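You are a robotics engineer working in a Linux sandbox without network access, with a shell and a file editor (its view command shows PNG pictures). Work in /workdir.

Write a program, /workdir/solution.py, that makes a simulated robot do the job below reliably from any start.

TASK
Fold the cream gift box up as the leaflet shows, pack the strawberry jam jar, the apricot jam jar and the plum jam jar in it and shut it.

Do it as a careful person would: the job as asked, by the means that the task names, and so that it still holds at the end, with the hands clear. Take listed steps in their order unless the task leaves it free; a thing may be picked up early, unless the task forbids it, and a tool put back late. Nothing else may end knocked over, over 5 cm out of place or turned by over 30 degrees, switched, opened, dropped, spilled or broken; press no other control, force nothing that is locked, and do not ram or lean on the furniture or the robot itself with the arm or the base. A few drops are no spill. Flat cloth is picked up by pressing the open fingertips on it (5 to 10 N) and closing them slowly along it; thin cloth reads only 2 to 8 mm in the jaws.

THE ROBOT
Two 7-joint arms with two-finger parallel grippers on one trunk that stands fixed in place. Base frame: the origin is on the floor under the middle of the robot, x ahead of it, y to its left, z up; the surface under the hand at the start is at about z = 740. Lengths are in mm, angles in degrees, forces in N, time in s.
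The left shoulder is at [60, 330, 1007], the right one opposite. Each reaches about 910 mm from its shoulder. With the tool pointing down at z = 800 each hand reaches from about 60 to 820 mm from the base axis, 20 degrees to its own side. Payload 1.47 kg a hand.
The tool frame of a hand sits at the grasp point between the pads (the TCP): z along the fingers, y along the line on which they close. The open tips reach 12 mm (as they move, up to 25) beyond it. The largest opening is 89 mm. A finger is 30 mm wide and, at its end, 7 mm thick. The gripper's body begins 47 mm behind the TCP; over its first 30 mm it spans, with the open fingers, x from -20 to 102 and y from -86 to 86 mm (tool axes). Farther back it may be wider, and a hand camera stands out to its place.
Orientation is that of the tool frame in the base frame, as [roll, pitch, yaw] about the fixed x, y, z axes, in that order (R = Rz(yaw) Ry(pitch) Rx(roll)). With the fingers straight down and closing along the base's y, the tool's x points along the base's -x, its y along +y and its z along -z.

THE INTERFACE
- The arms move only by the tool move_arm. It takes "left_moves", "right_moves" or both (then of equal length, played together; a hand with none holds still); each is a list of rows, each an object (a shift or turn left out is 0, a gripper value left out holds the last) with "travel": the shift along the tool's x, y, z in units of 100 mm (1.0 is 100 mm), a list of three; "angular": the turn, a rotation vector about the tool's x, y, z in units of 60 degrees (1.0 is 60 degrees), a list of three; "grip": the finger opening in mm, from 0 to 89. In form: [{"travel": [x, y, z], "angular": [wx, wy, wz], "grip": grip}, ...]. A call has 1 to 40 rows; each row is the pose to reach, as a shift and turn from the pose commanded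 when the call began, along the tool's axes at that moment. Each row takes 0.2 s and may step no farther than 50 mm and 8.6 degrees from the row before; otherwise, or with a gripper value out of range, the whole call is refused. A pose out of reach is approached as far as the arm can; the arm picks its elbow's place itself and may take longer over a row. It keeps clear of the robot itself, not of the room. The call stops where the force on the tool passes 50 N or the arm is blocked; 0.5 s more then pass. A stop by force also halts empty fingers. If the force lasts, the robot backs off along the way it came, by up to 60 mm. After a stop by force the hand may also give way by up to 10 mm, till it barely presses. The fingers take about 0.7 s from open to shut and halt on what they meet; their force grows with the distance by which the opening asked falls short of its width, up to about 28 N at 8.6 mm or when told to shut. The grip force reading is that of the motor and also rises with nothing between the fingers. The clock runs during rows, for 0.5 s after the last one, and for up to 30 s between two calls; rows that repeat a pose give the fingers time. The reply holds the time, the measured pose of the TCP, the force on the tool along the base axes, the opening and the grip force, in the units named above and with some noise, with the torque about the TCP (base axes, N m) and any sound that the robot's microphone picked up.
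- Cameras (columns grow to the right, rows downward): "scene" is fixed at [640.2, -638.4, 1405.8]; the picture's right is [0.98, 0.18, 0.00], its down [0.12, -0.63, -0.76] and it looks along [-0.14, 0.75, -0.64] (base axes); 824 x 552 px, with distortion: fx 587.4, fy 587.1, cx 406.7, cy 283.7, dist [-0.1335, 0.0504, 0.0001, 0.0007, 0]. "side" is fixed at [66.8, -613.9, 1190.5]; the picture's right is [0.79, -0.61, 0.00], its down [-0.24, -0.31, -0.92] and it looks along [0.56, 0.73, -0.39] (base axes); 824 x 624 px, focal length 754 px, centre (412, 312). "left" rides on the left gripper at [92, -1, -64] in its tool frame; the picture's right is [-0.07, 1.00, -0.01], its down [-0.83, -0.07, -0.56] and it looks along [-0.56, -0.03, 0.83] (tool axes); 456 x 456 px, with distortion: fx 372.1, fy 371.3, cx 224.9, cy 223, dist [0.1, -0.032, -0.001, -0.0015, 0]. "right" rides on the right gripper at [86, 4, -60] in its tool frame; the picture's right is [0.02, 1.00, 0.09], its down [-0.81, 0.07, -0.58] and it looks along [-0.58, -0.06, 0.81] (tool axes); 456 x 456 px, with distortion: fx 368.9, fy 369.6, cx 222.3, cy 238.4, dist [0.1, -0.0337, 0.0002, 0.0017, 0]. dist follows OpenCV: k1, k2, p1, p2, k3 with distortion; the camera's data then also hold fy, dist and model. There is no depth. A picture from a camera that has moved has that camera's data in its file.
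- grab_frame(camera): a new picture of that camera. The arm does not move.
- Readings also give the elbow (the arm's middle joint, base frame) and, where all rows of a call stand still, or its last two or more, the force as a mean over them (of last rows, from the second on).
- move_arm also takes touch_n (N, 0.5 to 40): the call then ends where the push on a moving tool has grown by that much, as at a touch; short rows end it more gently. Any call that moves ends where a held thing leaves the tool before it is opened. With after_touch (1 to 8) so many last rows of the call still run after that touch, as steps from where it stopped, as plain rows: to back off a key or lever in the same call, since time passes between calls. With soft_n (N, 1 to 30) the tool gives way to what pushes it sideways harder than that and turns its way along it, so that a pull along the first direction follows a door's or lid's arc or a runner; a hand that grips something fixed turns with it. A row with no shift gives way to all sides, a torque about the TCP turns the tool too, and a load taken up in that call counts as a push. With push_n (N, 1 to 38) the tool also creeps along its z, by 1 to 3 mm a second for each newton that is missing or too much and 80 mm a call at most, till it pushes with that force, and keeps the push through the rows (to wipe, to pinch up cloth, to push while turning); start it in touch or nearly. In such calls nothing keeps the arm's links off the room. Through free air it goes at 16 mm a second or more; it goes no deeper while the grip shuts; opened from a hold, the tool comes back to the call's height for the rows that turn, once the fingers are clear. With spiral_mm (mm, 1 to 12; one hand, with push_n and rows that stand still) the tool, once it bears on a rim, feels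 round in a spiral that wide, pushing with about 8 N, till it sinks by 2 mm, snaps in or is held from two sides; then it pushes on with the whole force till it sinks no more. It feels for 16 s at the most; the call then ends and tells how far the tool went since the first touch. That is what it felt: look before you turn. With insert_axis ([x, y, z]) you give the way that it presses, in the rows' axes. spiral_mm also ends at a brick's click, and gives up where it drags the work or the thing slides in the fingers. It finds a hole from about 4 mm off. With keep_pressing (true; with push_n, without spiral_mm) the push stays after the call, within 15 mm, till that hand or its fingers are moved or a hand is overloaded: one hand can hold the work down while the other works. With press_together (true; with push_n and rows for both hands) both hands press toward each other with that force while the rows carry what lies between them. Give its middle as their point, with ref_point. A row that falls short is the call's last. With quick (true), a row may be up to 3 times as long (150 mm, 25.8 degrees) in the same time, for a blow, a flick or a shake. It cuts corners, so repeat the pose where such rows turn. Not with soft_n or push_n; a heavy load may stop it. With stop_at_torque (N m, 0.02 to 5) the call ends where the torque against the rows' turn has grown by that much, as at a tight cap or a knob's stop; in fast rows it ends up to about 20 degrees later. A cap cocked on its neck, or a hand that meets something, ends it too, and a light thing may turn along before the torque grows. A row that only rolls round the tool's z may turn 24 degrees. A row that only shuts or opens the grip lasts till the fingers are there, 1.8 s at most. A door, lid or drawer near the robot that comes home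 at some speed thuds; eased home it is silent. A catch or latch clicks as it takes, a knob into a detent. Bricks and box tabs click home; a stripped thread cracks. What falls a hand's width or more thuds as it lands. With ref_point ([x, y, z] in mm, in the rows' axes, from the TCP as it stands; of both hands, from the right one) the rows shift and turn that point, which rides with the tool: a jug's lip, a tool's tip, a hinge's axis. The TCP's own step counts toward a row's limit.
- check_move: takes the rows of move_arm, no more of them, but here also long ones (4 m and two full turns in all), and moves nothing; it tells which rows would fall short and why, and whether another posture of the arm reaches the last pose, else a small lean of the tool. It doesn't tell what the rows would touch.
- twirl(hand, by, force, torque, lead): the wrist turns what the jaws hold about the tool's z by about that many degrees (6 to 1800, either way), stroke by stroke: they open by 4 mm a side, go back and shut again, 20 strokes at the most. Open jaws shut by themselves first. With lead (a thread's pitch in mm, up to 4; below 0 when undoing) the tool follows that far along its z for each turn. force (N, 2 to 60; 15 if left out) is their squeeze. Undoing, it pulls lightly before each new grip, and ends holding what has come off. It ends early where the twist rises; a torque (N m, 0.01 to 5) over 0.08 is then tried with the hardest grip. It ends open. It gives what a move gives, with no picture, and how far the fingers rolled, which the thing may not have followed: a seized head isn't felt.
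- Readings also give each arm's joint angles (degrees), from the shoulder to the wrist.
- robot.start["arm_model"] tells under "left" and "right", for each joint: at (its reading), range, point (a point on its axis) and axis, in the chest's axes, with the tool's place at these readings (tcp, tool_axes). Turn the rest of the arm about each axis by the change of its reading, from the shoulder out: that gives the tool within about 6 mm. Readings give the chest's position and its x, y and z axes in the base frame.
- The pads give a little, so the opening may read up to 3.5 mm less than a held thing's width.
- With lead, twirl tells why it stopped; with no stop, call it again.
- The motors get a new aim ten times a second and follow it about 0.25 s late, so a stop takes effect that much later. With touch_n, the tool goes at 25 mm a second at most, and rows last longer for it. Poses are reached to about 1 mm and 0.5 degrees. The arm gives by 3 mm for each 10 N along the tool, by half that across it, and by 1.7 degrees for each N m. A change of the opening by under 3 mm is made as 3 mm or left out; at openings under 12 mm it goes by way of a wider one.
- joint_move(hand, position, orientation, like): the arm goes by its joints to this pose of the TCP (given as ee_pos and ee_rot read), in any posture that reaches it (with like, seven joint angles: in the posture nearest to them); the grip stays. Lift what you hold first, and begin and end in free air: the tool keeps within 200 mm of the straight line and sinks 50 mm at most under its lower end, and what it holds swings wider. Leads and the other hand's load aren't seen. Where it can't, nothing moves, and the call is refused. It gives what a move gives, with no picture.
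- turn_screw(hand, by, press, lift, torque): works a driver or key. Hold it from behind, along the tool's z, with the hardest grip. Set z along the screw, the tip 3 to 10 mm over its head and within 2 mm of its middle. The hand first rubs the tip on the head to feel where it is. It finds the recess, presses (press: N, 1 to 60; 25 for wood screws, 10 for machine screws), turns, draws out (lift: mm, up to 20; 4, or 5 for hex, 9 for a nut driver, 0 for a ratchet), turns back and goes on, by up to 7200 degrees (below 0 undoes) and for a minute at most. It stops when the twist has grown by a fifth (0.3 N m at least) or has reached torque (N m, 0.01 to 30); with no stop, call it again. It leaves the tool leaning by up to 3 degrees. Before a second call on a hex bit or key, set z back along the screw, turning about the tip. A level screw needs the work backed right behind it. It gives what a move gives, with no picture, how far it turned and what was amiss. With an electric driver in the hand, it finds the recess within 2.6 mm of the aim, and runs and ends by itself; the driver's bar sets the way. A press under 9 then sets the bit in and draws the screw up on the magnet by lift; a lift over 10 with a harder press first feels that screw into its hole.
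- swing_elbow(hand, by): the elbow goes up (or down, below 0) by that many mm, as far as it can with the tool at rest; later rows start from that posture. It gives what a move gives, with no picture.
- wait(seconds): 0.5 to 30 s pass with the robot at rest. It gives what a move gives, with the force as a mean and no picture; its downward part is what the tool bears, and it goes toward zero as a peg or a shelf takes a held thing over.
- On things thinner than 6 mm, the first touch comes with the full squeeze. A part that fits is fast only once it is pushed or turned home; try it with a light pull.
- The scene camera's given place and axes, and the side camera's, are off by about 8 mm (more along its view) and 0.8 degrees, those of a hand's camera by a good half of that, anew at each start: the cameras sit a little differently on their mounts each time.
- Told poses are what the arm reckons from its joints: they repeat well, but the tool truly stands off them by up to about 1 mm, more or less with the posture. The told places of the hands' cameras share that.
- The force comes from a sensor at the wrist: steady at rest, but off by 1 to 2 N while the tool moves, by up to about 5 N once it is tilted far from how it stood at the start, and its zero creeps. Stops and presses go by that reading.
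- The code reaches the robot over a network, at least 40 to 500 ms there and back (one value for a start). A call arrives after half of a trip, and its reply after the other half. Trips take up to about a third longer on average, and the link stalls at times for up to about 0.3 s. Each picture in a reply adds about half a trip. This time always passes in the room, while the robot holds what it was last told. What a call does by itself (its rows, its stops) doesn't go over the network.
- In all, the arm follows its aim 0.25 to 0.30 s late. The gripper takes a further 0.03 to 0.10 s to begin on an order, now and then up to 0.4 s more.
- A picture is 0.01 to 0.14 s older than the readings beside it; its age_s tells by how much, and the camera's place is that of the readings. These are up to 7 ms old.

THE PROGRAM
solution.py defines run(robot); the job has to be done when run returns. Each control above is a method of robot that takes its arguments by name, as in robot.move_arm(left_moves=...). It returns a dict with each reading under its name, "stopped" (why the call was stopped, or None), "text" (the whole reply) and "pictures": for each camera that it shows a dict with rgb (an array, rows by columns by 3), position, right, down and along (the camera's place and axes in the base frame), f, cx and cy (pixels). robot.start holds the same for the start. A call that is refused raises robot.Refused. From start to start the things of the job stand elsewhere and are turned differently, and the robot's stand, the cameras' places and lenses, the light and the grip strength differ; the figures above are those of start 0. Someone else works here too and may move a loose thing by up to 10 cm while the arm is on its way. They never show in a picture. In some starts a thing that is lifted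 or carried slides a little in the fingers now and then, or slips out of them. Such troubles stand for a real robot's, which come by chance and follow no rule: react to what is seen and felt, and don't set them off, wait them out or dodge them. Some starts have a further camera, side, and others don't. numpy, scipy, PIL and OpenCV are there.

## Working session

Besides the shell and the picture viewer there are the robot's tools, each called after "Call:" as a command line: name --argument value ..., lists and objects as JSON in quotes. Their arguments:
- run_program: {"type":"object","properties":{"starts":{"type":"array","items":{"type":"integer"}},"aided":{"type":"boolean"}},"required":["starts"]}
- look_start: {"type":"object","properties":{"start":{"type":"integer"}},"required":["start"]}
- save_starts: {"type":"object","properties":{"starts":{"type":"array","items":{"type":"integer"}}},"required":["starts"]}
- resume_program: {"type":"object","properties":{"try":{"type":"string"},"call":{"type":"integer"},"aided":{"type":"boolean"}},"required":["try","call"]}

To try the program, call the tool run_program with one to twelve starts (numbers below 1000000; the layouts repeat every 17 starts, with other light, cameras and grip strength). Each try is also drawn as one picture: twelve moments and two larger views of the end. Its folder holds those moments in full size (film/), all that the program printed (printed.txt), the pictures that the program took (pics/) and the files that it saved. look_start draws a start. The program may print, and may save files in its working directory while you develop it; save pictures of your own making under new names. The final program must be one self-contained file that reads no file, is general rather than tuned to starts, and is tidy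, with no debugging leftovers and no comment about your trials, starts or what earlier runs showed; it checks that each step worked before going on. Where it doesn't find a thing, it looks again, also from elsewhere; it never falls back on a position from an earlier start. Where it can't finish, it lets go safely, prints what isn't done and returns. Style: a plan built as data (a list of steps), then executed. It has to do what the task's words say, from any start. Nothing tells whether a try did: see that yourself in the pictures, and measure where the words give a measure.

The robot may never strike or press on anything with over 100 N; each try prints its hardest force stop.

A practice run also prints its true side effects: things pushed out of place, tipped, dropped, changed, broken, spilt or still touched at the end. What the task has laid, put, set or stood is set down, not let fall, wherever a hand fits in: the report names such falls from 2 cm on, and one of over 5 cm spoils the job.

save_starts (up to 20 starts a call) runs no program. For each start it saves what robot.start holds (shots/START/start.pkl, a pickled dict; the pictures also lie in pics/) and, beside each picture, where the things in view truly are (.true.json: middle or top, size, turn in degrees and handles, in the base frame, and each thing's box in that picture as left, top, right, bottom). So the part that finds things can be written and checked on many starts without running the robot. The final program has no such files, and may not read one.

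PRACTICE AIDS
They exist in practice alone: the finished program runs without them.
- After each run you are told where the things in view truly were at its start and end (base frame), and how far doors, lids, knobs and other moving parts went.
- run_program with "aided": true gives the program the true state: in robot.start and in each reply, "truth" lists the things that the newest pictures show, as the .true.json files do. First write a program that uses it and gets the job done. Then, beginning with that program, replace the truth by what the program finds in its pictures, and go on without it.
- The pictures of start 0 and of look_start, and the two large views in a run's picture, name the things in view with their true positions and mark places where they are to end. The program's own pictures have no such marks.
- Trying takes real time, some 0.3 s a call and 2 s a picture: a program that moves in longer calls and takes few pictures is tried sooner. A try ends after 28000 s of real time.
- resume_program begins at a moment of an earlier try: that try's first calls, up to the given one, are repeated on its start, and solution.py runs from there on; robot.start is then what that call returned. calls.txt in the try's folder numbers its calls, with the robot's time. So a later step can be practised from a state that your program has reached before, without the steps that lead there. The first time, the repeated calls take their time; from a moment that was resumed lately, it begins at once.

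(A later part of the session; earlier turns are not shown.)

View /workdir/dev/v/a.png

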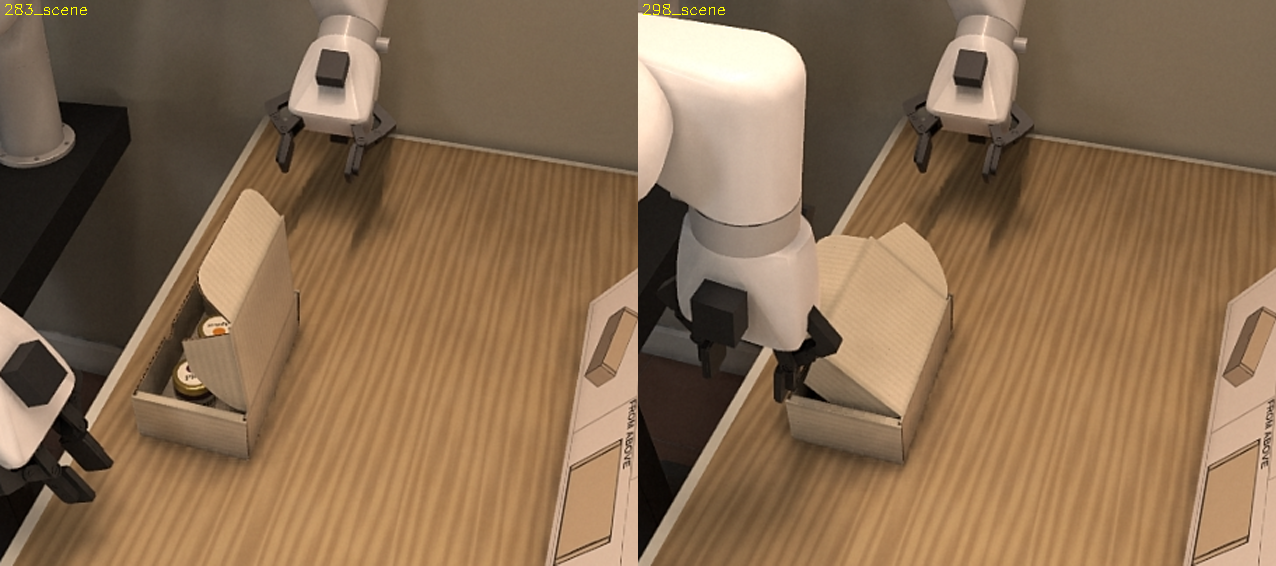

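```bash
cd /workdir; ls; ls dev; cat dev/lib0.py
```

```text
__pycache__
dev
pics
runs
shots
solution.py
start0
cam.py
dedupe.py
e1.py
e2.py
e3.py
e4.py
e5.py
e6.py
lib0.py
log.sh
mk.sh
mont.py
prim.py
t1.py
v
import pickle, time
import numpy as np, cv2
from scipy.spatial.transform import Rotation as Rot
np.set_printoptions(precision=1, suppress=True, linewidth=200)
import builtins
_log=open('log.txt','w')
def print(*a): builtins.print(*a,file=_log,flush=True)
A = lambda *v: np.array(v, float)
def unit(v):
    v = np.asarray(v, float); return v / np.linalg.norm(v)
def rot(axis, deg): return Rot.from_rotvec(unit(axis) * np.radians(deg)).as_matrix()
def frame(z, x):
    z = unit(z); x = np.asarray(x, float); x = unit(x - z * (x @ z))
    return np.column_stack([x, np.cross(z, x), z])
def ang(Ra, Rb): return np.degrees(Rot.from_matrix(Ra.T @ Rb).magnitude())
H = ('left', 'right')
class Bot:
    def __init__(s, robot):
        s.r = robot; s.last = robot.start; s.cmd = {}; s.grip = {}; s.T = {}; s.n = 0
        for h in H: s.sync(h); s.grip[h] = s.last[h + '_grip_width']
        s.note(robot.start)
    nn = 0
    def note(s, rep):
        s.nn += 1
        if 'left_ee_pos' in rep: open('states.txt','a').write(repr({k:v for k,v in rep.items() if k not in ('text','pictures','arm_model')})+'\n')
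        for t in (rep.get('truth') or []) if not isinstance(rep.get('truth'), dict) else rep['truth']['things']:
            s.T[t['name'].replace('cream gift box ', '')] = dict(t, n=s.nn)
    def pose(s, h):
        return np.array(s.last[h + '_ee_pos'], float), Rot.from_euler('xyz', s.last[h + '_ee_rot'], degrees=True).as_matrix()
    def sync(s, h): s.cmd[h] = s.pose(h)
    def force(s, h): return np.array(s.last[h + '_force'])
    def go(s, left=None, right=None, step=40, turn=8, hold=0, **kw):
        """each a list of (p,R,grip); equal lengths"""
        paths = {h: w for h, w in (('left', left), ('right', right)) if w}
        cur = {h: (*s.cmd[h], s.grip[h]) for h in paths}; rows = {h: [] for h in paths}
        for i in range(max(map(len, paths.values()))):
            tg = {}
            for h, w in paths.items():
                p, R, g = w[min(i, len(w) - 1)]
                tg[h] = (cur[h][0] if p is None else np.asarray(p, float), cur[h][1] if R is None else R, cur[h][2] if g is None else g)
            n = max(max(1, int(np.ceil(np.linalg.norm(tg[h][0] - cur[h][0]) / step)), int(np.ceil(ang(tg[h][1], cur[h][1]) / turn))) for h in paths)
            for h in paths:
                rv = Rot.from_matrix(cur[h][1].T @ tg[h][1]).as_rotvec()
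                for k in range(1, n + 1):
                    t = k / n
                    rows[h].append((cur[h][0] * (1 - t) + tg[h][0] * t, cur[h][1] @ Rot.from_rotvec(rv * t).as_matrix(), cur[h][2] * (1 - t) + tg[h][2] * t))
            cur = tg
        for h in rows: rows[h] += [rows[h][-1]] * hold
        N = len(next(iter(rows.values())))
        nxt = 0
        while nxt < N:
            a = nxt; nxt += 40
            args = {}
            for h in rows:
                p0, R0 = s.cmd[h]
                args[h + '_moves'] = [dict(travel=(R0.T @ (p - p0) / 100).tolist(), angular=(Rot.from_matrix(R0.T @ R).as_rotvec(degrees=True) / 60).tolist(), grip=float(np.clip(g, 0, 89))) for p, R, g in rows[h][a:a + 40]]
            s.last = s.r.move_arm(**args, **kw); s.n += 1; s.note(s.last)
            for h in rows:
                p, R, g = rows[h][min(a + 39, N - 1)]; s.cmd[h] = (p, R); s.grip[h] = g
            if s.last['stopped'] or 'push_n' in kw or 'soft_n' in kw:
                if s.last['stopped']: print('  STOP', s.last['stopped'][:70])
                for h in rows: s.sync(h)
                if s.last['stopped'] and 'held thing left' in s.last['stopped']:
                    import re
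                    nxt = min(N-1, a + int(re.search(r'row (\d+)', s.last['stopped']).group(1)) - 1); continue
                if s.last['stopped']: return False
        return True
    def show(s, tag=''):
        print(f"[{s.n}] t={s.last['time']} {tag}", *[f"| {h[0]} p{s.pose(h)[0]} e{s.pose(h)[0]-s.cmd[h][0]} {ang(s.pose(h)[1], s.cmd[h][1]):.1f} F{s.force(h)} g{s.last[h+'_grip_width']}" for h in H])
    def jm(s, h, p, R, like=None):
        kw = {} if like is None else dict(like=list(map(float, like)))
        s.last = s.r.joint_move(hand=h, position=list(map(float, p)), orientation=Rot.from_matrix(R).as_euler('xyz', degrees=True).tolist(), **kw); s.n += 1
        s.sync(h)
    def pic(s, cam):
        rep = s.r.grab_frame(camera=cam); s.n += 1; s.note(rep)
        return rep['pictures'][cam]
    def angles(s):
        return ' '.join(f"{''.join(w[0] for w in k.split())}={t['now']:.0f}" for k, t in sorted(s.T.items()) if 'now' in t and abs(t['now']) > .5 and t['n']==s.nn)+' @%d,%d,%d/%d/%d'%(*s.T['cream gift box']['centre'],s.T['cream gift box']['yaw'],s.T['cream gift box']['tilt'])
def dirn(az): return A(np.cos(np.radians(az)),np.sin(np.radians(az)),0)
def down(az): return frame([0,0,-1],dirn(az))
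def lean(R, az, deg):
    """lean the hand's body toward azimuth az"""
    return rot(dirn(az+90),deg)@R
def tipz(g): return -30+np.sqrt(55**2-(g/2-9)**2)
class Box:
    def __init__(s,o,yaw): s.o=np.array(o,float); s.R=rot([0,0,1],yaw)
    def W(s,p,R,g=0,off=(0,0,0)):
        Rw=s.R@R
        return (s.o+s.R@np.array(p,float)-Rw@(A(*off)+A(0,0,tipz(g))),Rw,g)
    def tip(s,b,h,off=(0,0,0)):
        p,R=b.pose(h); return s.R.T@(p+R@(A(*off)+A(0,0,tipz(b.last[h+'_grip_width'])))-s.o)
    def F(s,b,h): return s.R.T@np.array(b.last.get(h+'_mean force',b.last[h+'_force']))
def extra(b):
    for k,v in b.last.items():
        if not k.startswith(('left_','right_','chest','text','time','truth','pictures','stopped','arm_model')) and 'joints allow' not in k and v: print('   !!',k,v)
def st(b,B,tag=''):
    print(f"[{b.n}] {b.last['time']} {tag}",*[f"|{h[0]} {B.tip(b,h)} F{np.array2string(B.F(b,h),precision=2)}" for h in H],b.angles()); extra(b)
def wait(b,t): b.last=b.r.wait(seconds=t); b.n+=1; b.note(b.last)
sind=lambda a:np.sin(np.radians(a)); cosd=lambda a:np.cos(np.radians(a))
SH={'left':A(60,330,1007),'right':A(60,-330,1007)}
def press(b,h,n):
    p,R=b.cmd[h]; d=SH[h]-p; d[2]=0
    b.go(**{h:[(p+unit(d)*.15*n,None,None)]},step=.15*n/4+.01,hold=4,push_n=n,keep_pressing=True)
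def _rod(a,t):
    K=np.array([[0,-a[2],a[1]],[a[2],0,-a[0]],[-a[1],a[0],0]]); return np.eye(3)+np.sin(t)*K+(1-np.cos(t))*K@K
class Kin:
    def __init__(s,start,h):
        m=start['arm_model'][h]; c=np.array(start['chest position'])
        s.at=np.array(m['at']); s.pt=np.array(m['point'])+c; s.ax=np.array([unit(a) for a in m['axis']])
        s.tcp=np.array(m['tcp'])+c; s.R0=Rot.from_euler('xyz',start[h+'_ee_rot'],degrees=True).as_matrix(); s.rng=np.array(m['range'])
    def fk(s,q):
        R=np.eye(3); t=np.zeros(3); P=[]; X=[]
        for i in range(7):
            P.append(R@s.pt[i]+t); X.append(R@s.ax[i])
            Ri=_rod(s.ax[i],np.radians(q[i]-s.at[i])); t=t+R@(s.pt[i]-Ri@s.pt[i]); R=R@Ri
        return R@s.tcp+t,R@s.R0,np.array(P),np.array(X)
    def ik(s,p,R):
        w=p-247*R[:,2]-s.pt[0]; az=np.degrees(np.arctan2(w[1],w[0]))
        q=A(az*s.ax[0][2],10,0,100,0,70,0); J6=[0,1,3,4,5]
        for it in range(60):
            t,Rq,P,X=s.fk(q)
            e=np.r_[p-t,300*np.cross(Rq[:,2],R[:,2])]
            if np.linalg.norm(e)<.05: break
            J=np.vstack([np.cross(X,t-P).T,300*(X-np.outer(X@Rq[:,2],Rq[:,2])).T])[:,J6]
            d=np.degrees(np.linalg.solve(J.T@J+100*np.eye(5),J.T@e)); q[J6]+=d*min(1,20/np.abs(d).max())
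        q[6]=np.degrees(np.arctan2(np.cross(Rq[:,0],R[:,0])@X[6],Rq[:,0]@R[:,0]))
        return q,np.linalg.norm(e)
def route(b,h,tg,n=None):
    """waypoints to tg which keep the wrist in range"""
    K=KIN[h]
    p0,R0=b.cmd[h]; p1,R1,g=tg
    ax=np.cross(R0[:,2],R1[:,2]); sw=Rot.from_rotvec(ax/(np.linalg.norm(ax)+1e-12)*np.arctan2(np.linalg.norm(ax),R0[:,2]@R1[:,2]))
    D=(sw.as_matrix()@R0).T@R1; spin=np.degrees(np.arctan2(D[1,0],D[0,0]))
    q1,e=K.ik(p1,R1); sg=np.sign(K.ax[6]@K.R0[:,2]); want=(q1[6]-b.last[h+'_joint angles'][6])*sg
    spin+=360*np.round((want-spin)/360)
    if e>1 or abs(q1[6])>160: print('   ?? route',h,q1,e)
    return [(p0+(p1-p0)*t,Rot.from_rotvec(sw.as_rotvec()*t).as_matrix()@R0@rot([0,0,1],spin*t),b.grip[h]+(g-b.grip[h])*t) for t in np.arange(1,4)/3]
def fly(b,left=None,right=None,**kw):
    w={h:route(b,h,t[0])+list(t[1:]) for h,t in (('left',left),('right',right)) if t}
    ok=b.go(**w,**kw)
    for h in w:
        e=np.linalg.norm(b.pose(h)[0]-w[h][-1][0])
        if e>15 or not ok: print('FAILED',e,b.last['text'][-300:]); raise SystemExit
        if e>1.8: print('   resync',h,e); b.sync(h)
KIN={h:Kin({'arm_model': {'left': {'at': [21.19, -22.15, -12.26, 126.41, -4.76, 75.3, -168.95], 'range': [[-175.0, 175.0], [-116.0, 118.0], [-175.0, 175.0], [-3.0, 181.0], [-175.0, 175.0], [-95.0, 178.0], [-175.0, 175.0]], 'point': [[60.0, 330.0, 0.0], [60.0, 330.0, 0.0], [-43.0, 369.9, 271.4], [5.3, 363.1, 290.7], [351.0, 302.4, 278.7], [351.0, 302.4, 278.7], [425.7, 287.9, 181.7]], 'axis': [[0.0, 0.0, -1.0], [0.3614, 0.9324, 0.0], [0.3515, -0.1362, -0.9262], [0.1697, 0.9822, -0.0801], [-0.9496, 0.1847, 0.2533], [0.191, 0.9816, 0.0002], [-0.0005, -0.0001, 1.0]], 'slides': [False, False, False, False, False, False, False], 'tcp': [425.7, 287.9, 31.9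], 'tool_axes': [[-1.0, -0.0006, -0.0005], [-0.0006, 1.0, 0.0001], [0.0005, 0.0001, -1.0]]}, 'right': {'at': [55.76, -9.97, -26.68, 119.45, -4.76, 69.55, -148.9], 'range': [[-175.0, 175.0], [-116.0, 118.0], [-175.0, 175.0], [-3.0, 181.0], [-175.0, 175.0], [-95.0, 178.0], [-175.0, 175.0]], 'point': [[60.0, -330.0, 0.0], [60.0, -330.0, 0.0], [31.4, -372.0, 288.6], [76.9, -347.0, 296.7], [378.2, -172.9, 249.4], [378.2, -172.9, 249.4], [443.2, -133.6, 152.4]], 'axis': [[0.0, 0.0, 1.0], [-0.8267, 0.5627, 0.0], [-0.0975, -0.1432, 0.9849], [-0.4899, 0.8683, 0.0778], [0.8023, 0.4839, -0.3494], [-0.5164, 0.8563, 0.0001], [0.0, 0.0001, -1.0]], 'slides': [False, False, False, False, False, False, False], 'tcp': [443.2, -133.6, 2.6], 'tool_axes': [[-1.0, 0.0001, 0.0], [0.0001, 1.0, 0.0001], [0.0, 0.0001, -1.0]]}}, 'chest position': [0.1, -0.1, 1007.0], 'left_ee_rot': [-180.0, 0.0, -180.0], 'right_ee_rot': [180.0, 0.0, -180.0]},h) for h in H}
```

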